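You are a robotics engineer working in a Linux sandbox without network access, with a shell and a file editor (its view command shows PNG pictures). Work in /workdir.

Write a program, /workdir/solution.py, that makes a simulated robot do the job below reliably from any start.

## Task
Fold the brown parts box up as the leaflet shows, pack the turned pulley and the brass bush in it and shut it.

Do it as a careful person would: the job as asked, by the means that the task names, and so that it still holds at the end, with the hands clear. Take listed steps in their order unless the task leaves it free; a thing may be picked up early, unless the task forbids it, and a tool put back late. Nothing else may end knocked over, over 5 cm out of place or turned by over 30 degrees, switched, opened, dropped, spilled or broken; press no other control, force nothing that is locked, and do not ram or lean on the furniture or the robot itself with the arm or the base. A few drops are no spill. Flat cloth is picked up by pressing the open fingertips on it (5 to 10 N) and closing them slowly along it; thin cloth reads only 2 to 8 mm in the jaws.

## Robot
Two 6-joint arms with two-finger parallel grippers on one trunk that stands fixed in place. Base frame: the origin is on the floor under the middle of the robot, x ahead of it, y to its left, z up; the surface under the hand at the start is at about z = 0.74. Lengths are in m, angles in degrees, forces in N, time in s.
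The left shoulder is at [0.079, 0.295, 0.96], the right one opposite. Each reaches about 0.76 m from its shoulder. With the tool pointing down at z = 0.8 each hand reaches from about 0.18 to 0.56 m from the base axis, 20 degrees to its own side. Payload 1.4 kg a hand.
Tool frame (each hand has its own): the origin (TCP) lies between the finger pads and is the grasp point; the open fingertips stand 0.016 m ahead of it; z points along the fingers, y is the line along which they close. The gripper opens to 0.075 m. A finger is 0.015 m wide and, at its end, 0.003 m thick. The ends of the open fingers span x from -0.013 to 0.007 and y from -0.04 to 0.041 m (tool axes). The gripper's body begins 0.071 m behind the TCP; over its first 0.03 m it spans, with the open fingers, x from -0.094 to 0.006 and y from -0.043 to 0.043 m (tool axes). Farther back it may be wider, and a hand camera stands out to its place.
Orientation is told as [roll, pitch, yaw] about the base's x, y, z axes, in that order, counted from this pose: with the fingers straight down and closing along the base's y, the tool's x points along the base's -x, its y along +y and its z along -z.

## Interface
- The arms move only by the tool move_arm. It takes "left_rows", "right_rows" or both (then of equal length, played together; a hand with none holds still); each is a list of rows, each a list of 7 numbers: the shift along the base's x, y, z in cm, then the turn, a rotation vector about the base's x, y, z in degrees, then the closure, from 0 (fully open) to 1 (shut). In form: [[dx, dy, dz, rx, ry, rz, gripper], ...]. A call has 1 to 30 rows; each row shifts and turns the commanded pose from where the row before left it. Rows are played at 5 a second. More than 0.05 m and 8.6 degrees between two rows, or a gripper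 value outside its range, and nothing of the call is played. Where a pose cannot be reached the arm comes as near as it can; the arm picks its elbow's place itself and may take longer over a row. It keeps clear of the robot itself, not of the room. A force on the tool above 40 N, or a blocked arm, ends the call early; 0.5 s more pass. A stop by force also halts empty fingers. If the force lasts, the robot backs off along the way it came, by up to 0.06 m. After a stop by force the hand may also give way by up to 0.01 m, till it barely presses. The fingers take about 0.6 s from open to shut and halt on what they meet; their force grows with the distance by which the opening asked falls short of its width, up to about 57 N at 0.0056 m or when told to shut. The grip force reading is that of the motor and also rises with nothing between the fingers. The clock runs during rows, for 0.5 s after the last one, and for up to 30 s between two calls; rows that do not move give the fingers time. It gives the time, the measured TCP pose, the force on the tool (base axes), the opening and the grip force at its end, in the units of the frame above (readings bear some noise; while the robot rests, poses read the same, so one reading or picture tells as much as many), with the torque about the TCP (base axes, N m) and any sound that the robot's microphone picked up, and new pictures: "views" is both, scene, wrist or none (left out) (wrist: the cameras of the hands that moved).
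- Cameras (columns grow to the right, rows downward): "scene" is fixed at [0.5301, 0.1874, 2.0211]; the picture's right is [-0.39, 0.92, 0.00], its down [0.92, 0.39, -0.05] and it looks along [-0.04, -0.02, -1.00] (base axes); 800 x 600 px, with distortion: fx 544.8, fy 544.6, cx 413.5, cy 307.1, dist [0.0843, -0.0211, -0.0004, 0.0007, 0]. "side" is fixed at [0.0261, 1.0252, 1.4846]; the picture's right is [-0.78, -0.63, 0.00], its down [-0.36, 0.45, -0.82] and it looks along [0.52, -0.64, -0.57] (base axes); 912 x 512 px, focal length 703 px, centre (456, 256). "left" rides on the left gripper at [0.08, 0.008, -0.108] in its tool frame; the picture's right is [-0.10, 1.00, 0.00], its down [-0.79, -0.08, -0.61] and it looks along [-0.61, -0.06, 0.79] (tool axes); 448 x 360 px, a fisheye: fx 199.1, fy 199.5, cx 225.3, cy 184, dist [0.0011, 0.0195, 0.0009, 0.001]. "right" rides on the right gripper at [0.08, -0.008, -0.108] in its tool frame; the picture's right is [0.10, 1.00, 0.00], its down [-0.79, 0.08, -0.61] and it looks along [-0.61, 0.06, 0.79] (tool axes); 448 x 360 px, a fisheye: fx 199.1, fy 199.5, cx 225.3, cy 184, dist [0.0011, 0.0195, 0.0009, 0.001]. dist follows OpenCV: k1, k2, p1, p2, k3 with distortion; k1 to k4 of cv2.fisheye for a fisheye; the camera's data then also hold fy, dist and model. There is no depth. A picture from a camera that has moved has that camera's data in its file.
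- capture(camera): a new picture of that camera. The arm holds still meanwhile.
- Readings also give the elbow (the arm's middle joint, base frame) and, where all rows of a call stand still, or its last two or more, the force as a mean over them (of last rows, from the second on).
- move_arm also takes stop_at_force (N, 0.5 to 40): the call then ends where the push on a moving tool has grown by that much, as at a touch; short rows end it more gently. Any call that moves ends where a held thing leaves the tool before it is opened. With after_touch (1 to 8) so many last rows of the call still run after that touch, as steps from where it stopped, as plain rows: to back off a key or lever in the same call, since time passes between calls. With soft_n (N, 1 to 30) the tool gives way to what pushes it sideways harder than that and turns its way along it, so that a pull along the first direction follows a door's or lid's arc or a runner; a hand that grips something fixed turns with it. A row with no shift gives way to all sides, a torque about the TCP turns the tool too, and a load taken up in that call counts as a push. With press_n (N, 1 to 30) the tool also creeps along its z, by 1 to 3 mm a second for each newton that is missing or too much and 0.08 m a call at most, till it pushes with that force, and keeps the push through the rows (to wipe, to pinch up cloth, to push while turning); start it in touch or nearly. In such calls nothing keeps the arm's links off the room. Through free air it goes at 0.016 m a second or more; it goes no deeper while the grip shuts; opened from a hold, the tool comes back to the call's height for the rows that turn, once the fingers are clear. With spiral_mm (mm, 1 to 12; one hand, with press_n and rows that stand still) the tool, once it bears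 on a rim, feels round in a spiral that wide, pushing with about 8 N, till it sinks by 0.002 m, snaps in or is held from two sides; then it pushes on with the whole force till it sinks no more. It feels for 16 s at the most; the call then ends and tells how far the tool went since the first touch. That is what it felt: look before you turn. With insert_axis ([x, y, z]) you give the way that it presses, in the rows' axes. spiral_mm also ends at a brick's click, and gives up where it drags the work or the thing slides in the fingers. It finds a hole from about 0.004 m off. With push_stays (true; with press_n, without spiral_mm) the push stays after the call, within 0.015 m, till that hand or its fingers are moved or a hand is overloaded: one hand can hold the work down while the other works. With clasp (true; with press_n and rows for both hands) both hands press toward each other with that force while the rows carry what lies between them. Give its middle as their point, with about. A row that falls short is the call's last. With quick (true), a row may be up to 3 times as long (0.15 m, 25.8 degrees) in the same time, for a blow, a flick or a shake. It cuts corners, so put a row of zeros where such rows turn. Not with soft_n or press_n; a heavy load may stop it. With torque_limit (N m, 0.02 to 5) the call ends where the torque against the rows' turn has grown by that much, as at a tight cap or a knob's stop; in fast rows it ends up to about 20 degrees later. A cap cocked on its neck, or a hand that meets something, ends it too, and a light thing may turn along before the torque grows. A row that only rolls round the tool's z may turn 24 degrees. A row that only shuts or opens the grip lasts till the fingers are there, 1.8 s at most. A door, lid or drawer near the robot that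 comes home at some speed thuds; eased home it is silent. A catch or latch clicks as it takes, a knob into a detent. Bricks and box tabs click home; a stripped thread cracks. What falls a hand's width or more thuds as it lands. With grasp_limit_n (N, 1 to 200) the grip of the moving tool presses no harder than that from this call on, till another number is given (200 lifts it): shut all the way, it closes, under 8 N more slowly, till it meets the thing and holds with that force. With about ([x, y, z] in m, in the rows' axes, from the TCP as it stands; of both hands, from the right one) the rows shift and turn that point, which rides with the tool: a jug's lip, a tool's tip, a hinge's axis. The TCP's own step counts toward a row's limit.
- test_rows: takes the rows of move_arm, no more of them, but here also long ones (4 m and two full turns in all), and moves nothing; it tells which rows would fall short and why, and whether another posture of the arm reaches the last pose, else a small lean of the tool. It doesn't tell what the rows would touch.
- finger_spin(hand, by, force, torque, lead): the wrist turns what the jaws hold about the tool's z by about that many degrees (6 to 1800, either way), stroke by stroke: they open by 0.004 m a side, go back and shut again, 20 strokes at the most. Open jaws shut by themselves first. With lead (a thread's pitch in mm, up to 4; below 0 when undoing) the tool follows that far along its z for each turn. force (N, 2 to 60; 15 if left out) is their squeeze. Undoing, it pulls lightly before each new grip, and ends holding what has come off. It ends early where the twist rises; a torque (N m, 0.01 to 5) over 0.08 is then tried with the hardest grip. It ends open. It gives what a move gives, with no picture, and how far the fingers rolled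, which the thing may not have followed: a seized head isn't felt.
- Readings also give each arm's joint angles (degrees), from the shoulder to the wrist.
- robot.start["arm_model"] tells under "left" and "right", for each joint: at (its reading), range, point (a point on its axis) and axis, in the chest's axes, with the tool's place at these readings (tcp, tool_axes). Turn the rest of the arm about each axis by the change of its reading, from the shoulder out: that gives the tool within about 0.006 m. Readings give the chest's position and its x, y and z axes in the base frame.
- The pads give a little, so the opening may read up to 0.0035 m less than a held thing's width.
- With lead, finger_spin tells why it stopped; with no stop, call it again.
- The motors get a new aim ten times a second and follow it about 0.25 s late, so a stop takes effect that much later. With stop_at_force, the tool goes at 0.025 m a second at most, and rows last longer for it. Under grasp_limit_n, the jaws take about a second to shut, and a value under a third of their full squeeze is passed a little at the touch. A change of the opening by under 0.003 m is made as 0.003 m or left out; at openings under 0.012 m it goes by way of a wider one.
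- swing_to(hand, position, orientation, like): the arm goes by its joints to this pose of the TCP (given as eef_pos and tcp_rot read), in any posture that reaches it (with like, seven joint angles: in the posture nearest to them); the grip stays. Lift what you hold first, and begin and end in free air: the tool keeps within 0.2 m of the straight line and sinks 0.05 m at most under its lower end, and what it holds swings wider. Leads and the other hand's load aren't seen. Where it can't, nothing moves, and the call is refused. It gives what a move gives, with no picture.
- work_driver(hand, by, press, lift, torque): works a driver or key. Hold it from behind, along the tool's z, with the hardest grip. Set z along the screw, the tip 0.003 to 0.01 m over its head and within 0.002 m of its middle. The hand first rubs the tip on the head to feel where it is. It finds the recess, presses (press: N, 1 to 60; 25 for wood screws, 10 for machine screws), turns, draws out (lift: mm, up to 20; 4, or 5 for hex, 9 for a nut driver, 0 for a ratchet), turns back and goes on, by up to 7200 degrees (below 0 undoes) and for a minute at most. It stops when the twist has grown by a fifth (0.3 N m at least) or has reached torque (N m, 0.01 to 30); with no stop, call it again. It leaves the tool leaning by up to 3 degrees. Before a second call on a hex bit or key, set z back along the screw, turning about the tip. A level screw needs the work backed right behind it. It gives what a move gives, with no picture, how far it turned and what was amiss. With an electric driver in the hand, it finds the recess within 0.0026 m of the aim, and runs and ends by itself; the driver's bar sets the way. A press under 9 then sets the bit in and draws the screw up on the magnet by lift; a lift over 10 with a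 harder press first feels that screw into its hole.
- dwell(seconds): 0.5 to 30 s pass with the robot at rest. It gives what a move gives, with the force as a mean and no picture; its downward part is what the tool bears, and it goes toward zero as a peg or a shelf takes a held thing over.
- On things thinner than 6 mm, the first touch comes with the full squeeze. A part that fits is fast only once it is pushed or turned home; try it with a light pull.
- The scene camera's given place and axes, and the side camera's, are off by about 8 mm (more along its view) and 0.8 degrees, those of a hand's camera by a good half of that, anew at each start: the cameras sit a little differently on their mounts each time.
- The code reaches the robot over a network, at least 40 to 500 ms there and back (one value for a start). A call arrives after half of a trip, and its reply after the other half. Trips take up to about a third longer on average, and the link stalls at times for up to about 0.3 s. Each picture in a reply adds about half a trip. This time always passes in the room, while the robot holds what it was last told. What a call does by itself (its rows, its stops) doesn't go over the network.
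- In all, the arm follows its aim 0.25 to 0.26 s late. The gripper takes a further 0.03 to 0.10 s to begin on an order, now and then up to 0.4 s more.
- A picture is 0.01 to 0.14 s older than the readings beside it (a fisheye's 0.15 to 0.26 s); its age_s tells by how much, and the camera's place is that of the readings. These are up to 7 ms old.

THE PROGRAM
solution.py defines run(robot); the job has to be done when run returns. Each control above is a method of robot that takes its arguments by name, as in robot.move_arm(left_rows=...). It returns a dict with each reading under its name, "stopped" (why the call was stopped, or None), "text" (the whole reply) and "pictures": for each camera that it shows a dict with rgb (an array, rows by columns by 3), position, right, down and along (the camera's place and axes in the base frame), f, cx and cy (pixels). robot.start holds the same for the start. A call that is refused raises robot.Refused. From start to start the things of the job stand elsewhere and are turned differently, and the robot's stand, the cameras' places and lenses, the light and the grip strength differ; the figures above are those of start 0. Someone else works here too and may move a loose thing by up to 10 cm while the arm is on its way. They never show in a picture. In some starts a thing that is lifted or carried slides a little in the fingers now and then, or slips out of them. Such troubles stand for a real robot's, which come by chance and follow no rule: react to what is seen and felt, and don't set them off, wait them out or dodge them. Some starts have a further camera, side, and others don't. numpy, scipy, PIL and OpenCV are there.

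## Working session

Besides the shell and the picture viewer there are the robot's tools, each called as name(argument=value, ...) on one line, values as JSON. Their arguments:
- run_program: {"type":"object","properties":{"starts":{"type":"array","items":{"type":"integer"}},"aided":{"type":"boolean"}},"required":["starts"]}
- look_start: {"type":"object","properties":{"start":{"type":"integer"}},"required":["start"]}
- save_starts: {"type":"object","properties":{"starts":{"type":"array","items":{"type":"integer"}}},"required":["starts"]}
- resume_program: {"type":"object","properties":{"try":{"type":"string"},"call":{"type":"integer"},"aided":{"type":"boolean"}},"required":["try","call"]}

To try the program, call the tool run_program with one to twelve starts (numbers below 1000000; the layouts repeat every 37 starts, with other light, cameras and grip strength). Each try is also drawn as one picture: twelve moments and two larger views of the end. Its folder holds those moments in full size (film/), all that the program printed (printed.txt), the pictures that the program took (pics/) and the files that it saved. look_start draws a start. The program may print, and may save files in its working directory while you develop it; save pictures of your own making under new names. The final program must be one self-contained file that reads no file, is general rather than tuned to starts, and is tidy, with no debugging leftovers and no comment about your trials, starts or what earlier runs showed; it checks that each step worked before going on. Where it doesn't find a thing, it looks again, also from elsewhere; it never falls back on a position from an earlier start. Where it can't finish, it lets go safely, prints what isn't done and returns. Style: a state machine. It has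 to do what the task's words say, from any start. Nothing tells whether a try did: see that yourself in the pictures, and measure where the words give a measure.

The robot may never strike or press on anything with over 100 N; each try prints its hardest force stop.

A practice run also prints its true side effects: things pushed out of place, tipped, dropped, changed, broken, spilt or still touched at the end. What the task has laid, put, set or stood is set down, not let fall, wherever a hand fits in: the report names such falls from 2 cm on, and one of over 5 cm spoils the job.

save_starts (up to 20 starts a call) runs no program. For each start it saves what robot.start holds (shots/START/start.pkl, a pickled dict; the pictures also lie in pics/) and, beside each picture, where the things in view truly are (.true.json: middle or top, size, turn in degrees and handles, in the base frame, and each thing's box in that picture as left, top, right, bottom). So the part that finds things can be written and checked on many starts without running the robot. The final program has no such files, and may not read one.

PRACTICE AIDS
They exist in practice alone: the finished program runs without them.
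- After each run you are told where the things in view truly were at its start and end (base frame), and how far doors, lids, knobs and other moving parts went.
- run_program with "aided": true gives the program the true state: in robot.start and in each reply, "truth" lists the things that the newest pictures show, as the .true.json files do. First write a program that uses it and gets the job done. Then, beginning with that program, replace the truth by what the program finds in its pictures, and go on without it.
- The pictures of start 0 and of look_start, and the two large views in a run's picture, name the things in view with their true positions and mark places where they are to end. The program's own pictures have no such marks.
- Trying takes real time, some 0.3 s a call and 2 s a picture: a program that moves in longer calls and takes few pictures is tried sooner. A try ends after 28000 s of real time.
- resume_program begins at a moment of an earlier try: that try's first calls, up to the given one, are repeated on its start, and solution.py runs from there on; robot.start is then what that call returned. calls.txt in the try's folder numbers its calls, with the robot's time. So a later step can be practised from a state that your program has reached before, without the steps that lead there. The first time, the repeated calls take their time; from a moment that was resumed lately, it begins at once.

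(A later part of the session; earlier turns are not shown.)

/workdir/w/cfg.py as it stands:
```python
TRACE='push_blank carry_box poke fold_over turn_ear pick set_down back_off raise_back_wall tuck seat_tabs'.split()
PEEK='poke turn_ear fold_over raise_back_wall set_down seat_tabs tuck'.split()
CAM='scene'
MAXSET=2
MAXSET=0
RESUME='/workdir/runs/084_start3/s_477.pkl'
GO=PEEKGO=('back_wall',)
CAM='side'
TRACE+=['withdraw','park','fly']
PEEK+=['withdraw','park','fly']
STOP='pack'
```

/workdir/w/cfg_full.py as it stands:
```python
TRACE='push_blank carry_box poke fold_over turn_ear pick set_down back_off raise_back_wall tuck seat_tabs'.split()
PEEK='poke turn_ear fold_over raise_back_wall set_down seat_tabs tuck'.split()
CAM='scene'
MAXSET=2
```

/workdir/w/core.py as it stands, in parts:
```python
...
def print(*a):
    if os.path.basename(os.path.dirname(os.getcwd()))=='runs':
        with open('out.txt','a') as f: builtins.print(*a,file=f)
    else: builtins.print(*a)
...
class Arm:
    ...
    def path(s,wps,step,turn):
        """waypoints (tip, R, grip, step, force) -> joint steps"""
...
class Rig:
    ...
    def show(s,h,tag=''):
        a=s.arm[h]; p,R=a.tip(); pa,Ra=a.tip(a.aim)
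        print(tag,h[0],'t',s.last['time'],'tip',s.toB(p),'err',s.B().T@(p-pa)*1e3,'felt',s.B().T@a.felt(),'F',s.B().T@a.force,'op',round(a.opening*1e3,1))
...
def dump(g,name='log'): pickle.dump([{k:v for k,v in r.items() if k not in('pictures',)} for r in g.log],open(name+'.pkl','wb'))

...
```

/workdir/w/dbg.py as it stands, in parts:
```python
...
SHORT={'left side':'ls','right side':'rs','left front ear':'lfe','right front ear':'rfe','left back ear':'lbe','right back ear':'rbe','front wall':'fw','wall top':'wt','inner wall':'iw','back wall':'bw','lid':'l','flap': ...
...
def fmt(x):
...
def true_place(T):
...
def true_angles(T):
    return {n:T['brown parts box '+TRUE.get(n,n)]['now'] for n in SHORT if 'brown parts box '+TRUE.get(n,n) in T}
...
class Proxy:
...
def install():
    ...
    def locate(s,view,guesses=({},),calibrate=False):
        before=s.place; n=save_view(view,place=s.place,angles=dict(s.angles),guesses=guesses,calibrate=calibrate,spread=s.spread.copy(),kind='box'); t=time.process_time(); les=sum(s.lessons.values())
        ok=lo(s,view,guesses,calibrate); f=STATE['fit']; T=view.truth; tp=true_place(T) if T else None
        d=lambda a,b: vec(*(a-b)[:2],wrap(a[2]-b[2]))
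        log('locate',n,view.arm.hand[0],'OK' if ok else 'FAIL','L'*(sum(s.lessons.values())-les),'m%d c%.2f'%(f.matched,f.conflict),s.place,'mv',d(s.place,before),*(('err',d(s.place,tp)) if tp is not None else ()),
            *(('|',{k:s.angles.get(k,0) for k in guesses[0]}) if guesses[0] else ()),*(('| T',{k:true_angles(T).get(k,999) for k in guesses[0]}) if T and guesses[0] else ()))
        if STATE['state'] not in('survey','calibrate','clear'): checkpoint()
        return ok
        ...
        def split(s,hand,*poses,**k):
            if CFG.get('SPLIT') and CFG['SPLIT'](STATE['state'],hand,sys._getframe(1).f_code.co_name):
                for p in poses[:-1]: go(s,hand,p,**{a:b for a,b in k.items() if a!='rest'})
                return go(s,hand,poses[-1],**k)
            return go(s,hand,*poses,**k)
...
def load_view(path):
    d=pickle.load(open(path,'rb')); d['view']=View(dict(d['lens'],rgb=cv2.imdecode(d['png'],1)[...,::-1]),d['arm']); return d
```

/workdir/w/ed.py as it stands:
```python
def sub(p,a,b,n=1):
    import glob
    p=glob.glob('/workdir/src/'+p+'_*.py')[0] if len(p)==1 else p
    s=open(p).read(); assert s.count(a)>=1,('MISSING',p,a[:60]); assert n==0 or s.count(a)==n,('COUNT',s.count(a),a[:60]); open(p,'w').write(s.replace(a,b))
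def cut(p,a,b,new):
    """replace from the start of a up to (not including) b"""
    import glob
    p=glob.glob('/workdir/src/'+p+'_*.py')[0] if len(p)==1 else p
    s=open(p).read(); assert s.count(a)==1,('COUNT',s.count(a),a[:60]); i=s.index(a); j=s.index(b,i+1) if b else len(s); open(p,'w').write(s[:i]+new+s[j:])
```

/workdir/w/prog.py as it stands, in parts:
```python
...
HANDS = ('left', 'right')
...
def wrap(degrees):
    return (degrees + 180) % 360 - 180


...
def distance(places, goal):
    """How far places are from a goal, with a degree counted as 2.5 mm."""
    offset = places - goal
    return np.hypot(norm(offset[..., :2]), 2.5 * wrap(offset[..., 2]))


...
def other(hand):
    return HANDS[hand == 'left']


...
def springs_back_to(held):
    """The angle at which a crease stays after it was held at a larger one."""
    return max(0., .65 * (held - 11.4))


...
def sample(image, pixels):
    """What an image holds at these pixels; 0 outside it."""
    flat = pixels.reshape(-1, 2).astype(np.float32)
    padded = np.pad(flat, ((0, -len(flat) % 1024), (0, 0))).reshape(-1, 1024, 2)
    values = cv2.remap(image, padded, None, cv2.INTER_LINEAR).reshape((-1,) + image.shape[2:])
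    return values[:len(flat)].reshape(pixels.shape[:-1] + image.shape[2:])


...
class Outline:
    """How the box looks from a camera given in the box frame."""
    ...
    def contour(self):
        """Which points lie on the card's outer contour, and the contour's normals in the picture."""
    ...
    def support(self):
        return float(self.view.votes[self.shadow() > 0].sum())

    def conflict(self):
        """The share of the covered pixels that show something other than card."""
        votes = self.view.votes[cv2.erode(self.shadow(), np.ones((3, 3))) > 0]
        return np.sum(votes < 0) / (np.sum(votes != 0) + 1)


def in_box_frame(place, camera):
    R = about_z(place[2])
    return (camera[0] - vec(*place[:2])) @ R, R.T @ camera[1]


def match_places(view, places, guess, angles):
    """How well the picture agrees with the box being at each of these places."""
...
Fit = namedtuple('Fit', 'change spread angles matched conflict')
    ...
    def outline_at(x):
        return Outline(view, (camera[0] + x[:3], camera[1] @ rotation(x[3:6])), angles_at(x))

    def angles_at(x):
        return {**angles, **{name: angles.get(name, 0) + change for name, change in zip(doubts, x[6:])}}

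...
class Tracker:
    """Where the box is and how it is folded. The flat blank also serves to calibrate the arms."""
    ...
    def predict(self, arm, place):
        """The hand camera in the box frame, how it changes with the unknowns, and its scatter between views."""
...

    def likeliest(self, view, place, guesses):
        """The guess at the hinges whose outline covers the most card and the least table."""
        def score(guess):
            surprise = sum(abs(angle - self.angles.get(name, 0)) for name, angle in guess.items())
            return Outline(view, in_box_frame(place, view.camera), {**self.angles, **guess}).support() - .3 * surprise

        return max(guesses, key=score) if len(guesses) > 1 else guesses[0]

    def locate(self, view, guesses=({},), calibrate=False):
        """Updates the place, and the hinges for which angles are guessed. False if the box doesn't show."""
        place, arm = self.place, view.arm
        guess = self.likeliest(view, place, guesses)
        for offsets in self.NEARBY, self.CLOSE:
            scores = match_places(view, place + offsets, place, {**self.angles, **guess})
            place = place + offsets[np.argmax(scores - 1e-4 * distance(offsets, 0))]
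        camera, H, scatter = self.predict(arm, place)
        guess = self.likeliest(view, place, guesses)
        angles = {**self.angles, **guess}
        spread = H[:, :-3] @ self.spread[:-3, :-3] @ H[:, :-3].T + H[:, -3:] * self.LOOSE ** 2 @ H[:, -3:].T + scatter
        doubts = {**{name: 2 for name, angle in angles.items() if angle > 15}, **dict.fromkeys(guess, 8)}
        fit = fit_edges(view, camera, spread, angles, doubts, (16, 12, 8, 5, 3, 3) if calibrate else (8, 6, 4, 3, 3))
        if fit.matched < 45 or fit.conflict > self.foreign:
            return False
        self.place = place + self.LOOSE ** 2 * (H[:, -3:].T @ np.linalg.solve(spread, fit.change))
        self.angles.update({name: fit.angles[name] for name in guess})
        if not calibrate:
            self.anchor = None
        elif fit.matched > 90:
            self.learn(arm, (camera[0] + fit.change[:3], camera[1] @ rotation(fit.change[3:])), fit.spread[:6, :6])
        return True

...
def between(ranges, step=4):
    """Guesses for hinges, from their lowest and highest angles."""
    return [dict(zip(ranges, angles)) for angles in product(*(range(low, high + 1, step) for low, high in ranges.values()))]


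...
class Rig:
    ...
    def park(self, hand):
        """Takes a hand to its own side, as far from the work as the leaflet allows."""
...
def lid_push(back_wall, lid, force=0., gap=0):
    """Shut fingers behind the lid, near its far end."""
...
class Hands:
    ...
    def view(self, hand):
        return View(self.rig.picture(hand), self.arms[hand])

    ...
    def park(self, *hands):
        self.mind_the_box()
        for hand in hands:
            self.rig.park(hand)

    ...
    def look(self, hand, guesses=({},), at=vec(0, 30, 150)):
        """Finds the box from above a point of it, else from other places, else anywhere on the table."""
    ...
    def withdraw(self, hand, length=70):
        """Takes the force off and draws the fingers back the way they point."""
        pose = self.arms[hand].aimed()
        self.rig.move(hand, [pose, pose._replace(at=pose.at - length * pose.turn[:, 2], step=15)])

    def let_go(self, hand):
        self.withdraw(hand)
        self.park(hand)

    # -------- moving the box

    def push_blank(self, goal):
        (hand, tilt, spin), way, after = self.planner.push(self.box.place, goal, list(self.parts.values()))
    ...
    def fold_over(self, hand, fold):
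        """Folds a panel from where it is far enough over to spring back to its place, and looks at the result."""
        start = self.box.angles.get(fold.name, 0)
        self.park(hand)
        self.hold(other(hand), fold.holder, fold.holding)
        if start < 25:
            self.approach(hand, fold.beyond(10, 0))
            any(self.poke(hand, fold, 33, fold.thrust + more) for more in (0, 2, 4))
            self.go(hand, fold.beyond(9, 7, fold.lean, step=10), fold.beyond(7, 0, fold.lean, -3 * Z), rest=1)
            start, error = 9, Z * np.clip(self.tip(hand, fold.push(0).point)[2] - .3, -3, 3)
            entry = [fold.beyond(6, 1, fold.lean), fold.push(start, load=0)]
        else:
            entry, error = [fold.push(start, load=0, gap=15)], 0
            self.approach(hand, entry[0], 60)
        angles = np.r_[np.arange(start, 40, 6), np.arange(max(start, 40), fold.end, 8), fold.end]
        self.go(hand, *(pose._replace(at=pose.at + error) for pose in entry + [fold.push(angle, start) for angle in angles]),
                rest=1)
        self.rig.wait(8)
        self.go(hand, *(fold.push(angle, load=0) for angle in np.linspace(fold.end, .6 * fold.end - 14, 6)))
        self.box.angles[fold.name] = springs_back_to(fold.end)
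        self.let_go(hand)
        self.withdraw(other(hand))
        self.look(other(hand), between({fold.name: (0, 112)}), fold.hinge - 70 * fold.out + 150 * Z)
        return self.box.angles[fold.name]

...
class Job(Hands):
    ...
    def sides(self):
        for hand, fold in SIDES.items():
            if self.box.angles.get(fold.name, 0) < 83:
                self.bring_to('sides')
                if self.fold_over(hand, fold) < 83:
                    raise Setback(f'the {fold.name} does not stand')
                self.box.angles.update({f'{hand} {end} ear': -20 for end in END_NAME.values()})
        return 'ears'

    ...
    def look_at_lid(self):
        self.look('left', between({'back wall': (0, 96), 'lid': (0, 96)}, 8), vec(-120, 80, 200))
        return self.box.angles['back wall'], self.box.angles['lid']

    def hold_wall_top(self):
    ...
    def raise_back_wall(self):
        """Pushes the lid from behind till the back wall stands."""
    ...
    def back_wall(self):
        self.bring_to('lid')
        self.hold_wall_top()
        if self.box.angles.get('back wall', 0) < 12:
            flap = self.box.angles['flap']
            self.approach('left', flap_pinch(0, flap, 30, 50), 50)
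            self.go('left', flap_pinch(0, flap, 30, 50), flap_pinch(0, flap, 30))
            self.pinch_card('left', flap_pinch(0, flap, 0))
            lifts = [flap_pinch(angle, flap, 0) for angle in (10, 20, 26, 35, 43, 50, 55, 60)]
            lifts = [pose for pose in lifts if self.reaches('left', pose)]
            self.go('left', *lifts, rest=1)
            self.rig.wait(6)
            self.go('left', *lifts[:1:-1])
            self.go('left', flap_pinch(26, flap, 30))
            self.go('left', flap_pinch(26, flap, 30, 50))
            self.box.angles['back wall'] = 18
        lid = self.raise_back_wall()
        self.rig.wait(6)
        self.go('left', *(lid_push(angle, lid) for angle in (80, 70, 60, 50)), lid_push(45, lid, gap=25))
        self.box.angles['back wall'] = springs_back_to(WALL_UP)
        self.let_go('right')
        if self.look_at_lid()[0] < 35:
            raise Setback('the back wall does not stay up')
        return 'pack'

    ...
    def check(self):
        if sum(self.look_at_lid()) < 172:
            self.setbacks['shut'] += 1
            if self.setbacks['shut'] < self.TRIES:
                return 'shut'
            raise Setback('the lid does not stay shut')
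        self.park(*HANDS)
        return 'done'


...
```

resume_program(try="084_start3", call=477, aided=true)

```text
start 3: the program ran to its end; ended at 1226 s after 41 calls; force stops 0; side effects: none; picture: runs/085_start3/film.png
truly, at the start (base frame, m): brown parts box middle [0.392, 0.066, 0.741], turned -69.0 degrees; turned pulley middle [0.317, -0.143, 0.748], turned -82.0 degrees; brown parts box inside top [0.394, 0.067, 0.743], turned -69.0 degrees; brass bush middle [0.52, -0.128, 0.749], turned -174.0 degrees; brown parts box left front ear middle [0.267, 0.146, 0.741], turned to -0.0 degrees (shut 90.0, open 0.0); brown parts box left side middle [0.348, 0.178, 0.741], turned to -0.0 degrees (shut 90.0, open 0.0); brown parts box front wall middle [0.308, 0.033, 0.741], turned to -0.0 degrees (shut 90.0, open 0.0); brown parts box wall top middle [0.277, 0.021, 0.741], turned to -0.0 degrees (shut 90.0, open 0.0); brown parts box right front ear middle [0.354, -0.078, 0.741], turned to -0.0 degrees (shut 90.0, open 0.0); brown parts box left back ear middle [0.43, 0.21, 0.741], turned to 0.0 degrees (shut 90.0, open 0.0); brown parts box inner wall middle [0.248, 0.01, 0.741], turned to -0.0 degrees (shut 90.0, open 0.0); brown parts box back wall middle [0.477, 0.099, 0.741], turned to -0.0 degrees (shut 90.0, open 0.0); brown parts box right side middle [0.436, -0.046, 0.741], turned to -0.0 degrees (shut 90.0, open 0.0); brown parts box left lid wing middle [0.52, 0.232, 0.741], turned to 0.0 degrees (shut 90.0, open 0.0); brown parts box lid middle [0.556, 0.13, 0.741], turned to -0.0 degrees (shut 90.0, open 0.0); brown parts box right back ear middle [0.518, -0.014, 0.741], turned to 0.0 degrees (shut 90.0, open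 0.0)
truly, at the end (base frame, m): brown parts box middle [0.345, -0.09, 0.741], turned 12.0 degrees; turned pulley middle [0.326, -0.371, 0.748], turned -153.0 degrees; brown parts box inside top [0.345, -0.089, 0.743], turned 12.0 degrees; brass bush middle [0.553, -0.342, 0.749], turned -174.0 degrees; brown parts box left lid wing middle [0.235, 0.028, 0.832], turned to 102.6 degrees (shut 90.0, open 0.0); brown parts box lid flap middle [0.304, 0.097, 0.875], turned to 56.1 degrees (shut 90.0, open 0.0); brown parts box lid middle [0.313, 0.057, 0.814], turned to 0.5 degrees (shut 90.0, open 0.0); brown parts box left back ear middle [0.271, -0.046, 0.771], turned to 87.8 degrees (shut 90.0, open 0.0); brown parts box right lid wing middle [0.397, 0.064, 0.832], turned to 100.2 degrees (shut 90.0, open 0.0); brown parts box back wall middle [0.327, -0.008, 0.76], turned to 39.1 degrees (shut 90.0, open 0.0); brown parts box left side middle [0.256, -0.11, 0.771], turned to 89.3 degrees (shut 90.0, open 0.0); brown parts box right back ear middle [0.393, -0.019, 0.771], turned to 87.6 degrees (shut 90.0, open 0.0); brown parts box wall top middle [0.358, -0.147, 0.8], turned to 81.1 degrees (shut 90.0, open 0.0); brown parts box left front ear middle [0.297, -0.161, 0.771], turned to 89.6 degrees (shut 90.0, open 0.0); brown parts box inner wall middle [0.357, -0.144, 0.772], turned to 98.1 degrees (shut 90.0, open 0.0); brown parts box front wall middle [0.359, -0.151, 0.771], turned to 89.6 degrees (shut 90.0, open 0.0)
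truly, parts that move: brown parts box left front ear turns from 90 (shut) to 0 (open) degrees: -0 at the start, -0 to 90 on the way, 89.6 at the end; brown parts box left side turns from 90 (shut) to 0 (open) degrees: -0 at the start, -0 to 89.6 on the way, 89.3 at the end; brown parts box front wall turns from 90 (shut) to 0 (open) degrees: -0 at the start, -0 to 90.4 on the way, 89.6 at the end; brown parts box wall top turns from 90 (shut) to 0 (open) degrees: -0 at the start, -0 to 81.1 on the way, 81.1 at the end; brown parts box right front ear turns from 90 (shut) to 0 (open) degrees: -0 at the start, -0 to -0 on the way, -0 at the end; brown parts box left back ear turns from 90 (shut) to 0 (open) degrees: 0 at the start, 0 to 89.1 on the way, 87.8 at the end; brown parts box inner wall turns from 90 (shut) to 0 (open) degrees: -0 at the start, -0 to 98.6 on the way, 98.1 at the end; brown parts box back wall turns from 90 (shut) to 0 (open) degrees: -0 at the start, -0.6 to 82 on the way, 39.1 at the end
The box is folded, packed and shut.
```

```bash
cd /workdir && w/oo 70
```

```text
== runs/085_start3

477 ===== back_wall
477 park left > park [355.0 -69.0 -0.3] ls89 rs90 lbe88 rbe86 fw90 wt81 iw98 fl56 lw103 rw100
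479 fly right [350.7 -122.7 121.0] 3 > fly lfe90
483 go r [0.0 -57.5 61.0] miss [-2.9 0.7 0.8] op 0.0 /40 F [-0.3 -3.2 14.3] > 
484 fly left [340.7 213.0 115.3] 3 > fly 
488 go l [0.0 250.4 26.2] miss [-6.0 1.9 -4.6] op 30.0 /0 F [-1.3 0.6 0.1] > 
490 go l [0.0 250.4 26.2] miss [-1.0 -1.4 -1.5] op 2.3 /54 F [-2.7 1.3 3.4] > fl53
492 go l [0.0 134.6 177.4] miss [-0.9 5.1 -2.6] op 2.3 /54 F [-0.9 3.5 -0.9] > tilt1 bw49 l11
495 go l [0.0 220.5 106.5] miss [-4.3 1.2 -2.3] op 2.3 /54 F [2.1 -0.9 -0.3] > [354.0 -66.0 0.2] bw25 l1 fl55
497 go l [0.0 220.5 106.5] miss [-3.1 0.5 -2.1] op 30.0 /0 F [1.2 -0.8 0.2] > bw22
499 go l [-12.9 228.8 154.1] miss [1.8 -2.3 -0.4] op 30.0 /0 F [-0.5 -1.0 -0.3] > 
500 raise_back_wall
500 fly left [356.3 213.4 80.0] > fly 
503 go l [0.0 218.4 6.3] miss [-2.0 2.6 -2.9] op 0.0 /41 F [1.6 0.6 -0.5] > 
505 go l [0.0 70.2 151.3] miss [1.1 2.8 -4.3] op 0.0 /41 F [-1.5 1.9 0.2] > lbe89 rbe89 bw82 l8 > raise_back_wall 
509 go l [0.0 189.6 85.7] miss [-2.8 1.3 -3.3] op 0.0 /40 F [-0.1 -0.1 0.5] > lbe88 rbe88 bw40 l1
510 withdraw right > withdraw 
512 park right > park 
514 fly left [234.7 16.0 228.2] 3 > fly [345.0 -90.0 12.4] 
517 locate v3 l OK m86 c0.01 [336.0 -85.7 9.6] mv [-18.1 -20.7 10.1] err [-9.0 4.3 -2.8] | bw-7 l60 | T bw39
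517 SETBACK the back wall does not stay up @ enter:1633 back_wall:1870 > setback 
518 END setbacks {'flap': 2} real 67 s cpu 9 s

12:12
```

```bash
cd /workdir && sed -n 125,201p src/c_view.py; cat w/sv.py; sed -n 75,210p src/a_base.py
```

```text
        votes = self.view.votes[cv2.erode(self.shadow(), np.ones((3, 3))) > 0]
        return np.sum(votes < 0) / (np.sum(votes != 0) + 1)


def in_box_frame(place, camera):
    R = about_z(place[2])
    return (camera[0] - vec(*place[:2])) @ R, R.T @ camera[1]


def match_places(view, places, guess, angles):
    """How well the picture agrees with the box being at each of these places."""
    outline = Outline(view, in_box_frame(guess, view.camera), angles)
    ring = (outline.points + 14 * outline.out)[outline.contour()[0]][::3]
    card = card_points(angles, 28)
    points, wanted = np.vstack([card, ring]), np.r_[np.ones(len(card)), -np.ones(len(ring))].astype(np.float32)
    scores = []
    for some in np.array_split(places, len(places) // 2000 + 1):
        votes = sample(view.votes, view.project(placed(some, points))) * wanted
        scores.append(np.where(votes < 0, 2.5 * votes, votes).sum(1))
    return np.concatenate(scores) / len(points)


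def find_edges(view, pixels, normal, reach):
    """Where the brown ends along each normal, within reach, and whether that is a clear edge."""
    offsets = np.arange(-reach - 4, reach + 4.1, .5)
    beside = normal[:, None, None, ::-1] * (1, -1) * np.array([[-1.5], [0], [1.5]])
    colours = sample(view.rgb, pixels[:, None, None] + offsets[:, None, None] * normal[:, None, None] + beside).mean(2)
    light, warmth, brown = colours.mean(2), colours[..., 0] - colours[..., 2], chroma(colours) > view.BROWN

    def at(profile, shift):
        return profile[:, 8 + shift:len(offsets) - 8 + shift]

    inner = at(light, -5)
    drop = (at(warmth, -2) - at(warmth, 2)) / (inner + .05)
    drop *= at(brown, -4) & at(brown, -7) & ~at(brown, 8) & (at(light, 8) > .45) & (inner > .2)
    best = np.argmax(drop, 1)
    rows, peak = np.arange(len(best)), np.clip(best, 1, drop.shape[1] - 2)
    before, top, after = drop[rows, peak - 1], drop[rows, peak], drop[rows, peak + 1]
    finer = np.clip((before - after) / np.minimum(before + after - 2 * top, -1e-6), -1, 1) / 4
    return offsets[8 + peak] + finer, (top > .15) & (best == peak)


Fit = namedtuple('Fit', 'change spread angles matched conflict')


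def fit_edges(view, camera, camera_spread, angles, doubts, reaches):
    """Corrects the camera's pose in the box frame and the doubted hinge angles till the edges match."""
    def outline_at(x):
        return Outline(view, (camera[0] + x[:3], camera[1] @ rotation(x[3:6])), angles_at(x))

    def angles_at(x):
        return {**angles, **{name: angles.get(name, 0) + change for name, change in zip(doubts, x[6:])}}

    x = np.zeros(6 + len(doubts))
    prior = np.diag(np.r_[np.zeros(6), [doubt ** -2. for doubt in doubts.values()]])
    prior[:6, :6] = np.linalg.inv(camera_spread)
    for reach in reaches:
        outline = outline_at(x)
        usable, normal = outline.contour()
        miss, clear = find_edges(view, outline.pixels, normal, reach)
        used = usable & clear
        if used.sum() < 25:
            return Fit(x[:6], camera_spread, angles, 0, 1)
        miss = miss[used]
        J = np.stack([dot(outline_at(x + nudge).pixels - outline.pixels, normal)[used] / .05
                      for nudge in .05 * np.eye(len(x))], 1)
        change = np.zeros(len(x))
        for _ in range(6):
            left = miss - J @ change
            scale = max(.5, 1.5 * np.median(abs(left)))
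            weighted = J.T / (4 * (scale ** 2 + left ** 2))
            information = weighted @ J + prior
            change = np.linalg.solve(information, weighted @ miss - prior @ x)
        x = x + change
    return Fit(x[:6], np.linalg.inv(information), angles_at(x), int(np.sum(abs(left) < 1)), outline_at(x).conflict())


"""show a saved view with the fitted and the true outline: sv.py run/vNNN [scale]"""
import sys,os; sys.path.insert(0,'/workdir/w'); os.chdir('/workdir')
from dbg import *
import glob
def find(p):
    r,v=p.split('/'); return glob.glob('/workdir/runs/%03d_*/v%03d.pkl'%(int(r),int(v)))[0]
def relocate(d):
    t=Tracker({h:d['arm'] for h in HANDS}); t.place=d['place']; t.angles=dict(d['angles']); t.spread=d['spread'].copy()
    ok=t.locate(d['view'],d['guesses']); return t,ok
if __name__=='__main__':
    ims=[]
    for p in sys.argv[1:]:
        d=load_view(find(p)); v=d['view']; S=2
        im=cv2.resize(np.clip(v.rgb*150,0,255).astype(np.uint8)[...,::-1],None,fx=S,fy=S,interpolation=cv2.INTER_CUBIC)
        if d['kind']=='box':
            fits=[]; fe=prog.fit_edges
            def f(view,camera,*a): r=fe(view,camera,*a); fits.append((camera,r)); return r
            prog.fit_edges=f; t,ok=relocate(d); prog.fit_edges=fe
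            cam,r=fits[-1]; cam=(cam[0]+r.change[:3],cam[1]@rotation(r.change[3:]))
            print(p,ok,r.matched,'%.2f'%r.conflict,fmt(t.place),fmt(r.angles),'| T',fmt(true_angles(d['truth'])) if d['truth'] else '','cam',fmt(cam[0]))
            o=Outline(v,cam,r.angles); us=o.contour()[0]
            for px,u in zip(o.pixels,us): cv2.circle(im,tuple(np.rint((px+.5)*S-.5).astype(int)),1,(0,255,0) if u else (255,0,0),-1)
        ims.append(im)
    cv2.imwrite('/tmp/v.png',np.hstack(ims))
    size = norm(w)
    if size < 1e-3:
        return np.degrees(w if np.trace(R) > 0 else cv2.Rodrigues(R)[0].ravel())
    return w / size * atan2(size, (np.trace(R) - 1) / 2)


def about_z(yaw):
    c, s = cos(yaw), sin(yaw)
    return np.stack([c, -s, 0 * c, s, c, 0 * c, 0 * c, 0 * c, 0 * c + 1], -1).reshape(np.shape(yaw) + (3, 3))


def nearest_rotation(M):
    u, _, v = np.linalg.svd(np.array(M, float))
    return u @ v


def placed(places, points):
    """Where points (n, 3) of the box frame are when the box is at places (..., 3), each x, y and yaw."""
    places = np.asarray(places)
    return points @ about_z(places[..., 2]).swapaxes(-1, -2) + (places * (1, 1, 0))[..., None, :]


def distance(places, goal):
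    """How far places are from a goal, with a degree counted as 2.5 mm."""
    offset = places - goal
    return np.hypot(norm(offset[..., :2]), 2.5 * wrap(offset[..., 2]))


def way_between(start, end, count):
    return start + np.linspace(0, 1, count)[:, None] * vec(*(end - start)[:2], wrap(end[2] - start[2]))


def grid(*axes):
    return np.stack(np.meshgrid(*axes, indexing='ij'), -1).reshape(-1, len(axes)).astype(float)


def span(half, step):
    return np.arange(-half, half + step / 2, step)


def sweep(start, end, step):
    """Even values from start to end that lie no more than a step apart."""
    return np.linspace(start, end, int(abs(end - start) / step) + 2)


def other(hand):
    return HANDS[hand == 'left']


# ---------------------------------------------------------------- the box

CARD = 3.
Panel = namedtuple('Panel', 'parent hinge out outline')


def die_cut():
    """The panels of the flat blank: parent, middle of the hinge, direction away from it and outline."""
    def whole(half):
        return half + [(-x, y) for x, y in half[::-1]]

    panels = {
        'bottom': (None, (0, 0), (0, 1), whole([(91.5, -61.5), (91.5, 61.5)])),
        'front wall': ('bottom', (0, -61.5), (0, -1), whole([(93, -61.5), (93, -119.6)])),
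        'wall top': ('front wall', (0, -119.6), (0, -1), whole([(89, -119.6), (89, -126.4)])),
        'inner wall': ('wall top', (0, -126.4), (0, -1), whole([
            (88.7, -126.4), (86, -183.6), (68, -183.6), (66, -187), (35, -187), (33, -183.6)])),
        'back wall': ('bottom', (0, 61.5), (0, 1), whole([(93, 61.5), (93, 119.6)])),
        'lid': ('back wall', (0, 119.6), (0, 1), whole([(87, 119.6), (87, 232.5)])),
        'flap': ('lid', (0, 232.5), (0, 1), whole([(82, 232.5), (70.5, 282.5)]))}
    ear = np.array([(94.7, 58.3), (147.7, 58.3), (147.7, 99.5), (137.6, 118.5), (94.7, 118.5)])
    side = np.array([(91.5, -58.3), (149.7, -58.3), (149.7, 58.3), (91.5, 58.3)])
    wing = np.array([(87, 125.2), (97.4, 128.1), (108.8, 135.7), (121, 151.3), (131.1, 169.4), (136.8, 183.5),
                     (136.8, 207), (87, 226.2)])
    for name, sx in zip(HANDS, (-1, 1)):
        panels[name + ' side'] = 'bottom', (91.5 * sx, 0), (sx, 0), side * (sx, 1)
        panels[name + ' wing'] = 'lid', (87 * sx, 191), (sx, 0), wing * (sx, 1)
        for end, sy in ('front', -1), ('back', 1):
            panels[f'{name} {end} ear'] = name + ' side', (121 * sx, 58.3 * sy), (0, sy), ear * (sx, sy)
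    return {name: Panel(parent, vec(*hinge, CARD / 2), vec(*out), np.array(outline, float))
            for name, (parent, hinge, out, outline) in panels.items()}


PANELS = die_cut()
NAMES = list(PANELS)
BLANK_CORNER = np.array([-200, -240])
BLANK_MIDDLE = vec(0, 45)


def draw_blank():
    """A map of the flat blank with 1 mm cells that holds each panel's number, or -1."""
    cells = np.full((580, 400), -1, np.int32)
    for number, panel in enumerate(PANELS.values()):
        cv2.fillPoly(cells, [np.rint(panel.outline - BLANK_CORNER).astype(np.int32)], number)
    return cells


BLANK = draw_blank()
BLANK_DEPTH = ndimage.distance_transform_edt(ndimage.binary_closing(BLANK >= 0, iterations=2))


def on_blank(cells, points):
    """What a map of the flat blank holds at these points."""
    column, row = np.moveaxis(np.rint(points[..., :2] - BLANK_CORNER).astype(int), -1, 0)
    return cells[np.clip(row, 0, len(cells) - 1), np.clip(column, 0, cells.shape[1] - 1)]


def panel_frame(name, angles):
    """The rotation and shift that take a panel from the flat blank to its folded place."""
    R, shift = np.eye(3), np.zeros(3)
    while name != 'bottom':
        panel = PANELS[name]
        if angles.get(name):
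            fold = rotation(cross(panel.out, Z) * angles[name])
            R, shift = fold @ R, fold @ (shift - panel.hinge) + panel.hinge
        name = panel.parent
    return R, shift


def folded(name, points, angles):
    """Where points of a panel, given on the flat blank, are with the hinges at these angles."""
    R, shift = panel_frame(name, angles)
    return np.asarray(points, float) @ R.T + shift


def card_points(angles, step=20):
    """Points spread over the whole card."""
    flat = grid(np.linspace(-146, 146, 300 // step + 1), np.linspace(-182, 280, 470 // step + 1), [CARD / 2])
    owner = on_blank(BLANK, flat)
    return np.vstack([folded(name, flat[owner == number], angles) for number, name in enumerate(NAMES)])


def springs_back_to(held):
    """The angle at which a crease stays after it was held at a larger one."""
    return max(0., .65 * (held - 11.4))
```

```bash
cd /workdir && python3 w/sv.py 084_start3/11 084_start3/14 084_start3/17 084_start3/20 084_start3/24 085_start3/3 2>&1 | tail -8
```

```text
Traceback (most recent call last):
  File "/workdir/w/sv.py", line 13, in <module>
    d=load_view(find(p)); v=d['view']; S=2
                ~~~~^^^
  File "/workdir/w/sv.py", line 6, in find
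    r,v=p.split('/'); return glob.glob('/workdir/runs/%03d_*/v%03d.pkl'%(int(r),int(v)))[0]
                                                                         ~~~^^^
ValueError: invalid literal for int() with base 10: '084_start3'
```

```bash
cd /workdir && python3 - <<'E'
import sys; sys.path.insert(0,'w')
from ed import *
sub('/workdir/w/sv.py',"r,v=p.split('/'); return glob.glob('/workdir/runs/%03d_*/v%03d.pkl'%(int(r),int(v)))[0]","r,v=p.split('/'); r,_,s=r.partition('_'); return glob.glob('/workdir/runs/%03d_start%s/v%03d.pkl'%(int(r),s or '*',int(v)))[0]")
sub('/workdir/w/sv.py',"cv2.imwrite('/tmp/v.png',np.hstack(ims))","n=min(len(ims),3 if len(ims)!=4 else 2); ims+=[ims[0]*0]*(-len(ims)%n); im=np.vstack([np.hstack(ims[k:k+n]) for k in range(0,len(ims),n)]); s=min(1,1800/im.shape[1]); cv2.imwrite('/tmp/v.png',cv2.resize(im,None,fx=s,fy=s,interpolation=cv2.INTER_AREA))")
E
python3 w/sv.py 84/11 84/14 84/17 84/20 84/24 85/3 2>&1 | tail -8
```

```text
84/11 True 109 0.00 [350.9 -65.4 -0.4] ls84 lfe84 lbe89 rs86 rfe84 rbe89 wt82 fw90 iw98 lw99 rw95 fl32 | T ls89 rs90 lbe88 rbe86 fw90 wt81 iw98 fl50 lw103 rw100 cam [-63.1 66.9 248.4]
84/14 True 95 0.00 [350.8 -65.2 -0.5] ls84 lfe84 lbe89 rs86 rfe84 rbe89 wt82 fw90 iw98 lw98 rw95 fl29 | T ls89 rs90 lbe88 rbe86 fw90 wt81 iw98 fl54 lw103 rw100 cam [-62.1 66.8 246.8]
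84/17 True 110 0.01 [351.2 -65.2 -0.6] ls84 lfe84 lbe89 rs86 rfe84 rbe89 wt82 fw90 iw98 lw99 rw95 fl54 | T ls89 rs90 lbe88 rbe86 fw90 wt81 iw98 fl56 lw103 rw100 cam [-62.7 66.4 248.2]
84/20 True 182 0.00 [344.7 -88.7 11.8] ls85 lfe83 lbe89 rs89 rfe83 rbe89 wt82 fw90 iw98 lw98 rw95 fl54 bw34 l9 | T ls89 rs90 lbe88 rbe88 fw90 wt81 iw98 bw39 fl56 lw103 rw100 cam [-106.6 206.2 352.1]
84/24 True 46 0.06 [332.7 -89.9 -21.8] ls84 lfe84 lbe89 rs85 rfe84 rbe89 wt82 fw90 iw98 lw98 rw96 fl54 bw95 l57 | T ls89 rs90 lbe88 rbe88 fw90 wt81 iw98 bw44 fl56 lw102 rw100 cam [-217.2 130.9 337.5]
85/3 True 86 0.01 [336.0 -85.7 9.6] ls85 lfe84 lbe89 rs86 rfe83 rbe89 wt82 fw90 iw98 lw98 rw96 fl54 bw-7 l60 | T ls89 rs90 lbe88 rbe88 fw90 wt81 iw98 bw39 fl56 lw103 rw100 cam [-109.4 198.0 352.5]
```

View /tmp/v.png

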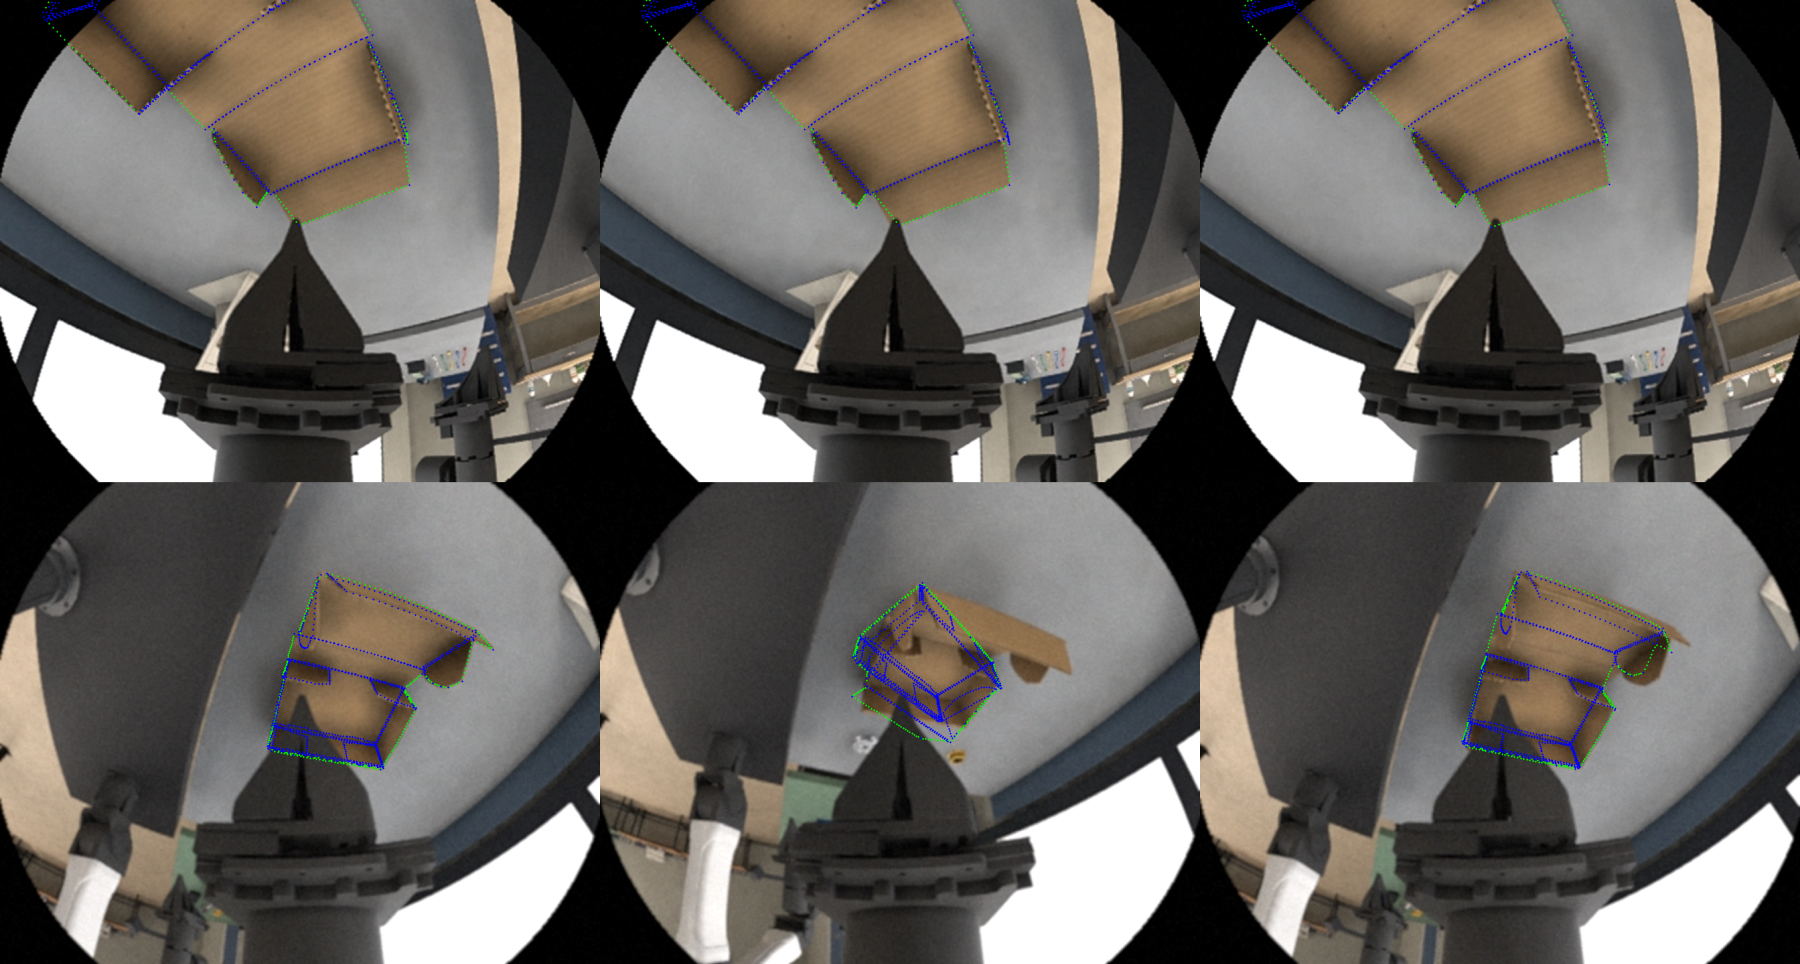

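```bash
cd /workdir && python3 - <<'E'
import sys; sys.path.insert(0,'w')
from ed import *
cut('d','    def likeliest(self, view, place, guesses):','        spread = H[:, :-3] @',
'''    def likeliest(self, view, place, guesses):
        """The guess at the hinges whose outline covers the most card and the least table, and its score."""
        scores = [Outline(view, in_box_frame(place, view.camera), {**self.angles, **guess}).support()
                  - .3 * sum(abs(angle - self.angles.get(name, 0)) for name, angle in guess.items()) for guess in guesses]
        return guesses[np.argmax(scores)], max(scores)

    def roughly(self, view, guesses):
        """The likeliest place and guess, sought from the expected hinges and from the expected place."""
        found = []
        for guess in {}, self.likeliest(view, self.place, guesses)[0]:
            place = self.place
            for offsets in self.NEARBY, self.CLOSE:
                scores = match_places(view, place + offsets, place, {**self.angles, **guess})
                place = place + offsets[np.argmax(scores - 1e-4 * distance(offsets, 0))]
            found.append((place, *self.likeliest(view, place, guesses)))
            if not guesses[0]:
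                break
        return max(found, key=lambda entry: entry[2])[:2]

    def locate(self, view, guesses=({},), calibrate=False):
        """Updates the place, and the hinges for which angles are guessed. False if the box doesn't show."""
        arm, (place, guess) = view.arm, self.roughly(view, guesses)
        camera, H, scatter = self.predict(arm, place)
        angles = {**self.angles, **guess}
''')
sub('c','''        return np.sum(votes < 0) / (np.sum(votes != 0) + 1)
''','''        return np.sum(votes < 0) / (np.sum(votes != 0) + 1)

    def spill(self):
        """The share of the contour beyond which the picture still shows card."""
        usable, normal = self.contour()
        votes = sample(self.view.votes, self.pixels[:, None] + normal[:, None] * np.array([[3], [6]]))[usable].min(1)
        return np.sum(votes > .5) / (np.sum(abs(votes) > .5) + 1)
''')
sub('c',"'change spread angles matched conflict'","'change spread angles matched conflict spill'")
sub('c',"return Fit(x[:6], camera_spread, angles, 0, 1)","return Fit(x[:6], camera_spread, angles, 0, 1, 1)")
sub('c',"""    return Fit(x[:6], np.linalg.inv(information), angles_at(x), int(np.sum(abs(left) < 1)), outline_at(x).conflict())""",
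"""    outline = outline_at(x)
    return Fit(x[:6], np.linalg.inv(information), angles_at(x), np.sum(abs(left) < 1), outline.conflict(), outline.spill())""")
sub('/workdir/w/dbg.py',"'m%d c%.2f'%(f.matched,f.conflict)","'m%d c%.2f s%.2f'%(f.matched,f.conflict,f.spill)")
sub('/workdir/w/oo',"c0.0[0-4] [^|]","c0.0[0-4] s0.[01][0-9] [^|]")
E
./build; cat > w/reg.py <<'E'
"""regression over saved box views: reg.py first_run [last_run]"""
import sys,os,glob; sys.path.insert(0,'/workdir/w'); os.chdir('/workdir')
os.environ['OMP_NUM_THREADS']='1'
from dbg import *
from sv import relocate
from multiprocessing import Pool
def one(p):
    try: d=load_view(p)
    except Exception as e: return None
    if d['kind']!='box' or not d['truth']: return None
    tp=true_place(d['truth'])
    if tp is None: return None
    fits=[]; fe=prog.fit_edges
    def f(*a): r=fe(*a); fits.append(r); return r
    prog.fit_edges=f
    t=Tracker({h:d['arm'] for h in HANDS}); t.place=d['place']; t.angles=dict(d['angles']); t.spread=d['spread'].copy(); t.foreign=.2 if d['angles'].get('back wall',0)>30 else .08
    ok=t.locate(d['view'],d['guesses']); prog.fit_edges=fe; r=fits[-1]; T=true_angles(d['truth'])
    e=t.place-tp; e[2]=wrap(e[2])
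    return p[5:].replace('_start','_').replace('v','').replace('.pkl',''),ok,r.matched,r.conflict,r.spill,e,{k:(r.angles.get(k,0),T.get(k,999)) for k in d['guesses'][0]},bool(d['angles']),distance(d['place'],tp)
if __name__=='__main__':
    a=int(sys.argv[1]); b=int(sys.argv[2]) if len(sys.argv)>2 else 9999
    ps=[p for p in sorted(glob.glob('runs/*/v*.pkl')) if a<=int(p[5:8])<=b]
    R=[r for r in Pool(os.cpu_count()).map(one,ps,4) if r]; pickle.dump(R,open('/tmp/reg.pkl','wb'))
    print(len(R),'views; ok',sum(r[1] for r in R))
    good=[r for r in R if r[1] and distance(r[5],0)<16]
    print('spill pct',np.percentile([r[4] for r in good],[50,90,99,100]).round(2),'matched',np.percentile([r[2] for r in good],[0,1,10,50]))
    for p,ok,m,c,s,e,g,folded_,prior in R:
        if not folded_ and (not ok or distance(e,0)<30) and s<.2: continue
        bad=any(abs(x-y)>7 and y!=999 for x,y in g.values()) or distance(e,0)>16
        if bad or not ok or s>.2: print(p,'OK' if ok else 'FAIL','m%d c%.2f s%.2f'%(m,c,s),fmt(e),' '.join('%s%.0f/%.0f'%(SHORT[k],*v) for k,v in g.items()))
E
nproc; time python3 w/reg.py 70
```

```text
2
435 views; ok 427
spill pct [0.   0.   0.02 0.11] matched [ 47.    64.21  96.   137.5 ]
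070_10/004 OK m133 c0.00 s0.00 [2.1 4.0 0.8] fw51/51 wt43/54 iw73/62
070_10/005 OK m125 c0.00 s0.00 [2.7 3.1 0.9] fw51/51 wt44/54 iw73/62
071_10/007 OK m131 c0.00 s0.00 [2.9 4.2 0.3] lw92/100
076_10/019 OK m146 c0.00 s0.00 [3.3 3.4 0.9] bw92/88 l83/92
077_0/071 FAIL m0 c1.00 s1.00 [9.5 2.4 0.8] 
080_0/059 FAIL m43 c0.01 s0.00 [8.6 4.5 0.9] 
080_0/070 FAIL m0 c1.00 s1.00 [9.1 1.7 1.0] 
080_3/063 OK m125 c0.01 s0.00 [-2.1 4.3 0.3] fw49/50 wt34/42 iw12/1
084_3/011 OK m109 c0.00 s0.00 [-4.1 4.6 -0.1] fl32/50
084_3/020 OK m182 c0.00 s0.00 [-1.3 2.3 -0.0] bw34/39 l9/0
084_3/025 FAIL m26 c0.05 s0.52 [-14.3 42.1 -30.2] 
084_3/026 FAIL m29 c0.07 s0.32 [-14.3 42.1 -30.2] 
084_3/027 FAIL m27 c0.01 s0.51 [-14.3 42.1 -30.2] 
084_3/028 FAIL m12 c0.03 s0.44 [-14.3 42.1 -30.2] 
084_3/029 FAIL m24 c0.02 s0.50 [-7.0 92.0 -68.4] 
084_3/030 OK m62 c0.00 s0.44 [-0.2 179.3 -53.3] 
085_3/003 OK m86 c0.01 s0.11 [-9.0 4.3 -2.8] bw-7/39 l60/0
real	2m20.988s
user	3m51.051s
sys	0m30.431s
```

```bash
cd /workdir && python3 - <<'E'
import sys; sys.path.insert(0,'w')
from ed import *
sub('d',"- .3 * sum(abs(angle","- 1.5 * sum(abs(angle")
sub('d',"if fit.matched < 45 or fit.conflict > self.foreign:","if fit.matched < 40 or fit.conflict > self.foreign or fit.spill > .1:")
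sub('h',"""        self.let_go(hand)
        self.withdraw(other(hand))
        self.look(other(hand), between({fold.name: (0, 112)}), fold.hinge - 70 * fold.out + 150 * Z)
""","""        self.withdraw(hand)
        self.withdraw(other(hand))
        watcher = other(hand) if fold.end > 120 else hand
        self.park(other(watcher))
        self.look(watcher, between({fold.name: (0, 112)}), fold.hinge - 70 * fold.out + 150 * Z)
""")
sub('j',"""        self.look('left', between({'back wall': (0, 96), 'lid': (0, 96)}, 8), vec(-120, 80, 200))
        return self.box.angles['back wall'], self.box.angles['lid']
""","""        \"\"\"The angles of the back wall and the lid.\"\"\"
        hinges = {'back wall': (0, 96), 'lid': (0, 96)} if 'lid' in self.box.angles else {'back wall': (0, 96)}
        self.look('left', between(hinges, 4 * len(hinges)), vec(-120, 80, 200))
        return self.box.angles['back wall'], self.box.angles.get('lid', 0)
""")
sub('j',"""        self.box.angles['back wall'] = springs_back_to(WALL_UP)
        self.let_go('right')
        if self.look_at_lid()[0] < 35:""","""        self.box.angles['back wall'] = 42
        self.withdraw('left')
        self.let_go('right')
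        if self.look_at_lid()[0] < 30:""")
sub('j',"""        lid = self.raise_back_wall()
        self.go('left', *(lid_push(WALL_UP, angle, 1.5)""","""        lid = self.raise_back_wall()
        self.box.angles.update({'back wall': 60, 'lid': max(lid, 45)})
        self.go('left', *(lid_push(WALL_UP, angle, 1.5)""")
sub('j',"if self.box.angles.get(fold.name, 0) < 83:","if self.box.angles.get(fold.name, 0) < 81:")
sub('j',"if self.fold_over(hand, fold) < 83:","if self.fold_over(hand, fold) < 81:")
sub('j',"if sum(self.look_at_lid()) < 172:","if sum(self.look_at_lid()) < 170:")
E
./build; cat w/cfg_full.py > w/cfg.py && cat >> w/cfg.py <<'E'
MAXSET=3
RESUME='/workdir/runs/084_start3/s_408.pkl'
E
grep -h "locate.*| [lr]s" runs/07[0-7]*/out.txt runs/08*/out.txt | sed 's/.*\] |/|/' | sort | uniq -c
```

```text
      1 | ls2 | T ls3
      2 | ls84 | T ls86
      2 | ls85 | T ls87
      1 | ls86 | T ls87
      2 | rs85 | T rs87
      1 | rs86 | T rs87
      1 | rs87 | T rs89
      1 | rs87 | T rs90
```

resume_program(try="084_start3", call=408, aided=true)

```text
start 3: the program ran to its end; ended at 1288 s after 136 calls; force stops 0; side effects: none; picture: runs/086_start3/film.png
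truly, at the start (base frame, m): brown parts box middle [0.392, 0.066, 0.741], turned -69.0 degrees; turned pulley middle [0.317, -0.143, 0.748], turned -82.0 degrees; brown parts box inside top [0.394, 0.067, 0.743], turned -69.0 degrees; brass bush middle [0.52, -0.128, 0.749], turned -174.0 degrees; brown parts box left front ear middle [0.267, 0.146, 0.741], turned to -0.0 degrees (shut 90.0, open 0.0); brown parts box left side middle [0.348, 0.178, 0.741], turned to -0.0 degrees (shut 90.0, open 0.0); brown parts box front wall middle [0.308, 0.033, 0.741], turned to -0.0 degrees (shut 90.0, open 0.0); brown parts box wall top middle [0.277, 0.021, 0.741], turned to -0.0 degrees (shut 90.0, open 0.0); brown parts box right front ear middle [0.354, -0.078, 0.741], turned to -0.0 degrees (shut 90.0, open 0.0); brown parts box left back ear middle [0.43, 0.21, 0.741], turned to 0.0 degrees (shut 90.0, open 0.0); brown parts box inner wall middle [0.248, 0.01, 0.741], turned to -0.0 degrees (shut 90.0, open 0.0); brown parts box back wall middle [0.477, 0.099, 0.741], turned to -0.0 degrees (shut 90.0, open 0.0); brown parts box right side middle [0.436, -0.046, 0.741], turned to -0.0 degrees (shut 90.0, open 0.0); brown parts box left lid wing middle [0.52, 0.232, 0.741], turned to 0.0 degrees (shut 90.0, open 0.0); brown parts box lid middle [0.556, 0.13, 0.741], turned to -0.0 degrees (shut 90.0, open 0.0); brown parts box right back ear middle [0.518, -0.014, 0.741], turned to 0.0 degrees (shut 90.0, open 0.0)
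truly, at the end (base frame, m): brown parts box middle [0.357, -0.058, 0.741], turned 0.0 degrees; brown parts box inside top [0.357, -0.057, 0.743], turned 0.0 degrees; brass bush middle [0.378, -0.056, 0.752], turned -168.0 degrees; brown parts box wall top middle [0.357, -0.117, 0.8], turned to 82.6 degrees (shut 90.0, open 0.0); brown parts box front wall middle [0.357, -0.12, 0.771], turned to 89.6 degrees (shut 90.0, open 0.0); brown parts box inner wall middle [0.357, -0.113, 0.772], turned to 96.7 degrees (shut 90.0, open 0.0); brown parts box lid flap middle [0.357, -0.108, 0.776], turned to 88.1 degrees (shut 90.0, open 0.0); brown parts box left side middle [0.266, -0.058, 0.771], turned to 89.3 degrees (shut 90.0, open 0.0); brown parts box left lid wing middle [0.275, -0.054, 0.78], turned to 101.7 degrees (shut 90.0, open 0.0); brown parts box left back ear middle [0.295, 0.001, 0.771], turned to 89.5 degrees (shut 90.0, open 0.0); brown parts box back wall middle [0.358, 0.004, 0.771], turned to 87.8 degrees (shut 90.0, open 0.0); brown parts box lid middle [0.357, -0.051, 0.8], turned to 91.6 degrees (shut 90.0, open 0.0); brown parts box right back ear middle [0.42, 0.0, 0.771], turned to 89.5 degrees (shut 90.0, open 0.0); brown parts box right side middle [0.449, -0.059, 0.771], turned to 89.8 degrees (shut 90.0, open 0.0); leaflet middle [0.674, 0.495, 0.873], turned -90.0 degrees
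truly, parts that move: brown parts box left front ear turns from 90 (shut) to 0 (open) degrees: -0 at the start, -0 to 90.1 on the way, 90.1 at the end; brown parts box left side turns from 90 (shut) to 0 (open) degrees: -0 at the start, -0 to 89.6 on the way, 89.3 at the end; brown parts box front wall turns from 90 (shut) to 0 (open) degrees: -0 at the start, -0 to 90.5 on the way, 89.6 at the end; brown parts box wall top turns from 90 (shut) to 0 (open) degrees: -0 at the start, -0 to 82.6 on the way, 82.6 at the end; brown parts box right front ear turns from 90 (shut) to 0 (open) degrees: -0 at the start, -0 to -0 on the way, -0 at the end; brown parts box left back ear turns from 90 (shut) to 0 (open) degrees: 0 at the start, 0 to 90 on the way, 89.5 at the end; brown parts box inner wall turns from 90 (shut) to 0 (open) degrees: -0 at the start, -0 to 98.6 on the way, 96.7 at the end; brown parts box back wall turns from 90 (shut) to 0 (open) degrees: -0 at the start, -0.6 to 90.4 on the way, 87.8 at the end
The box is folded, packed and shut.
```

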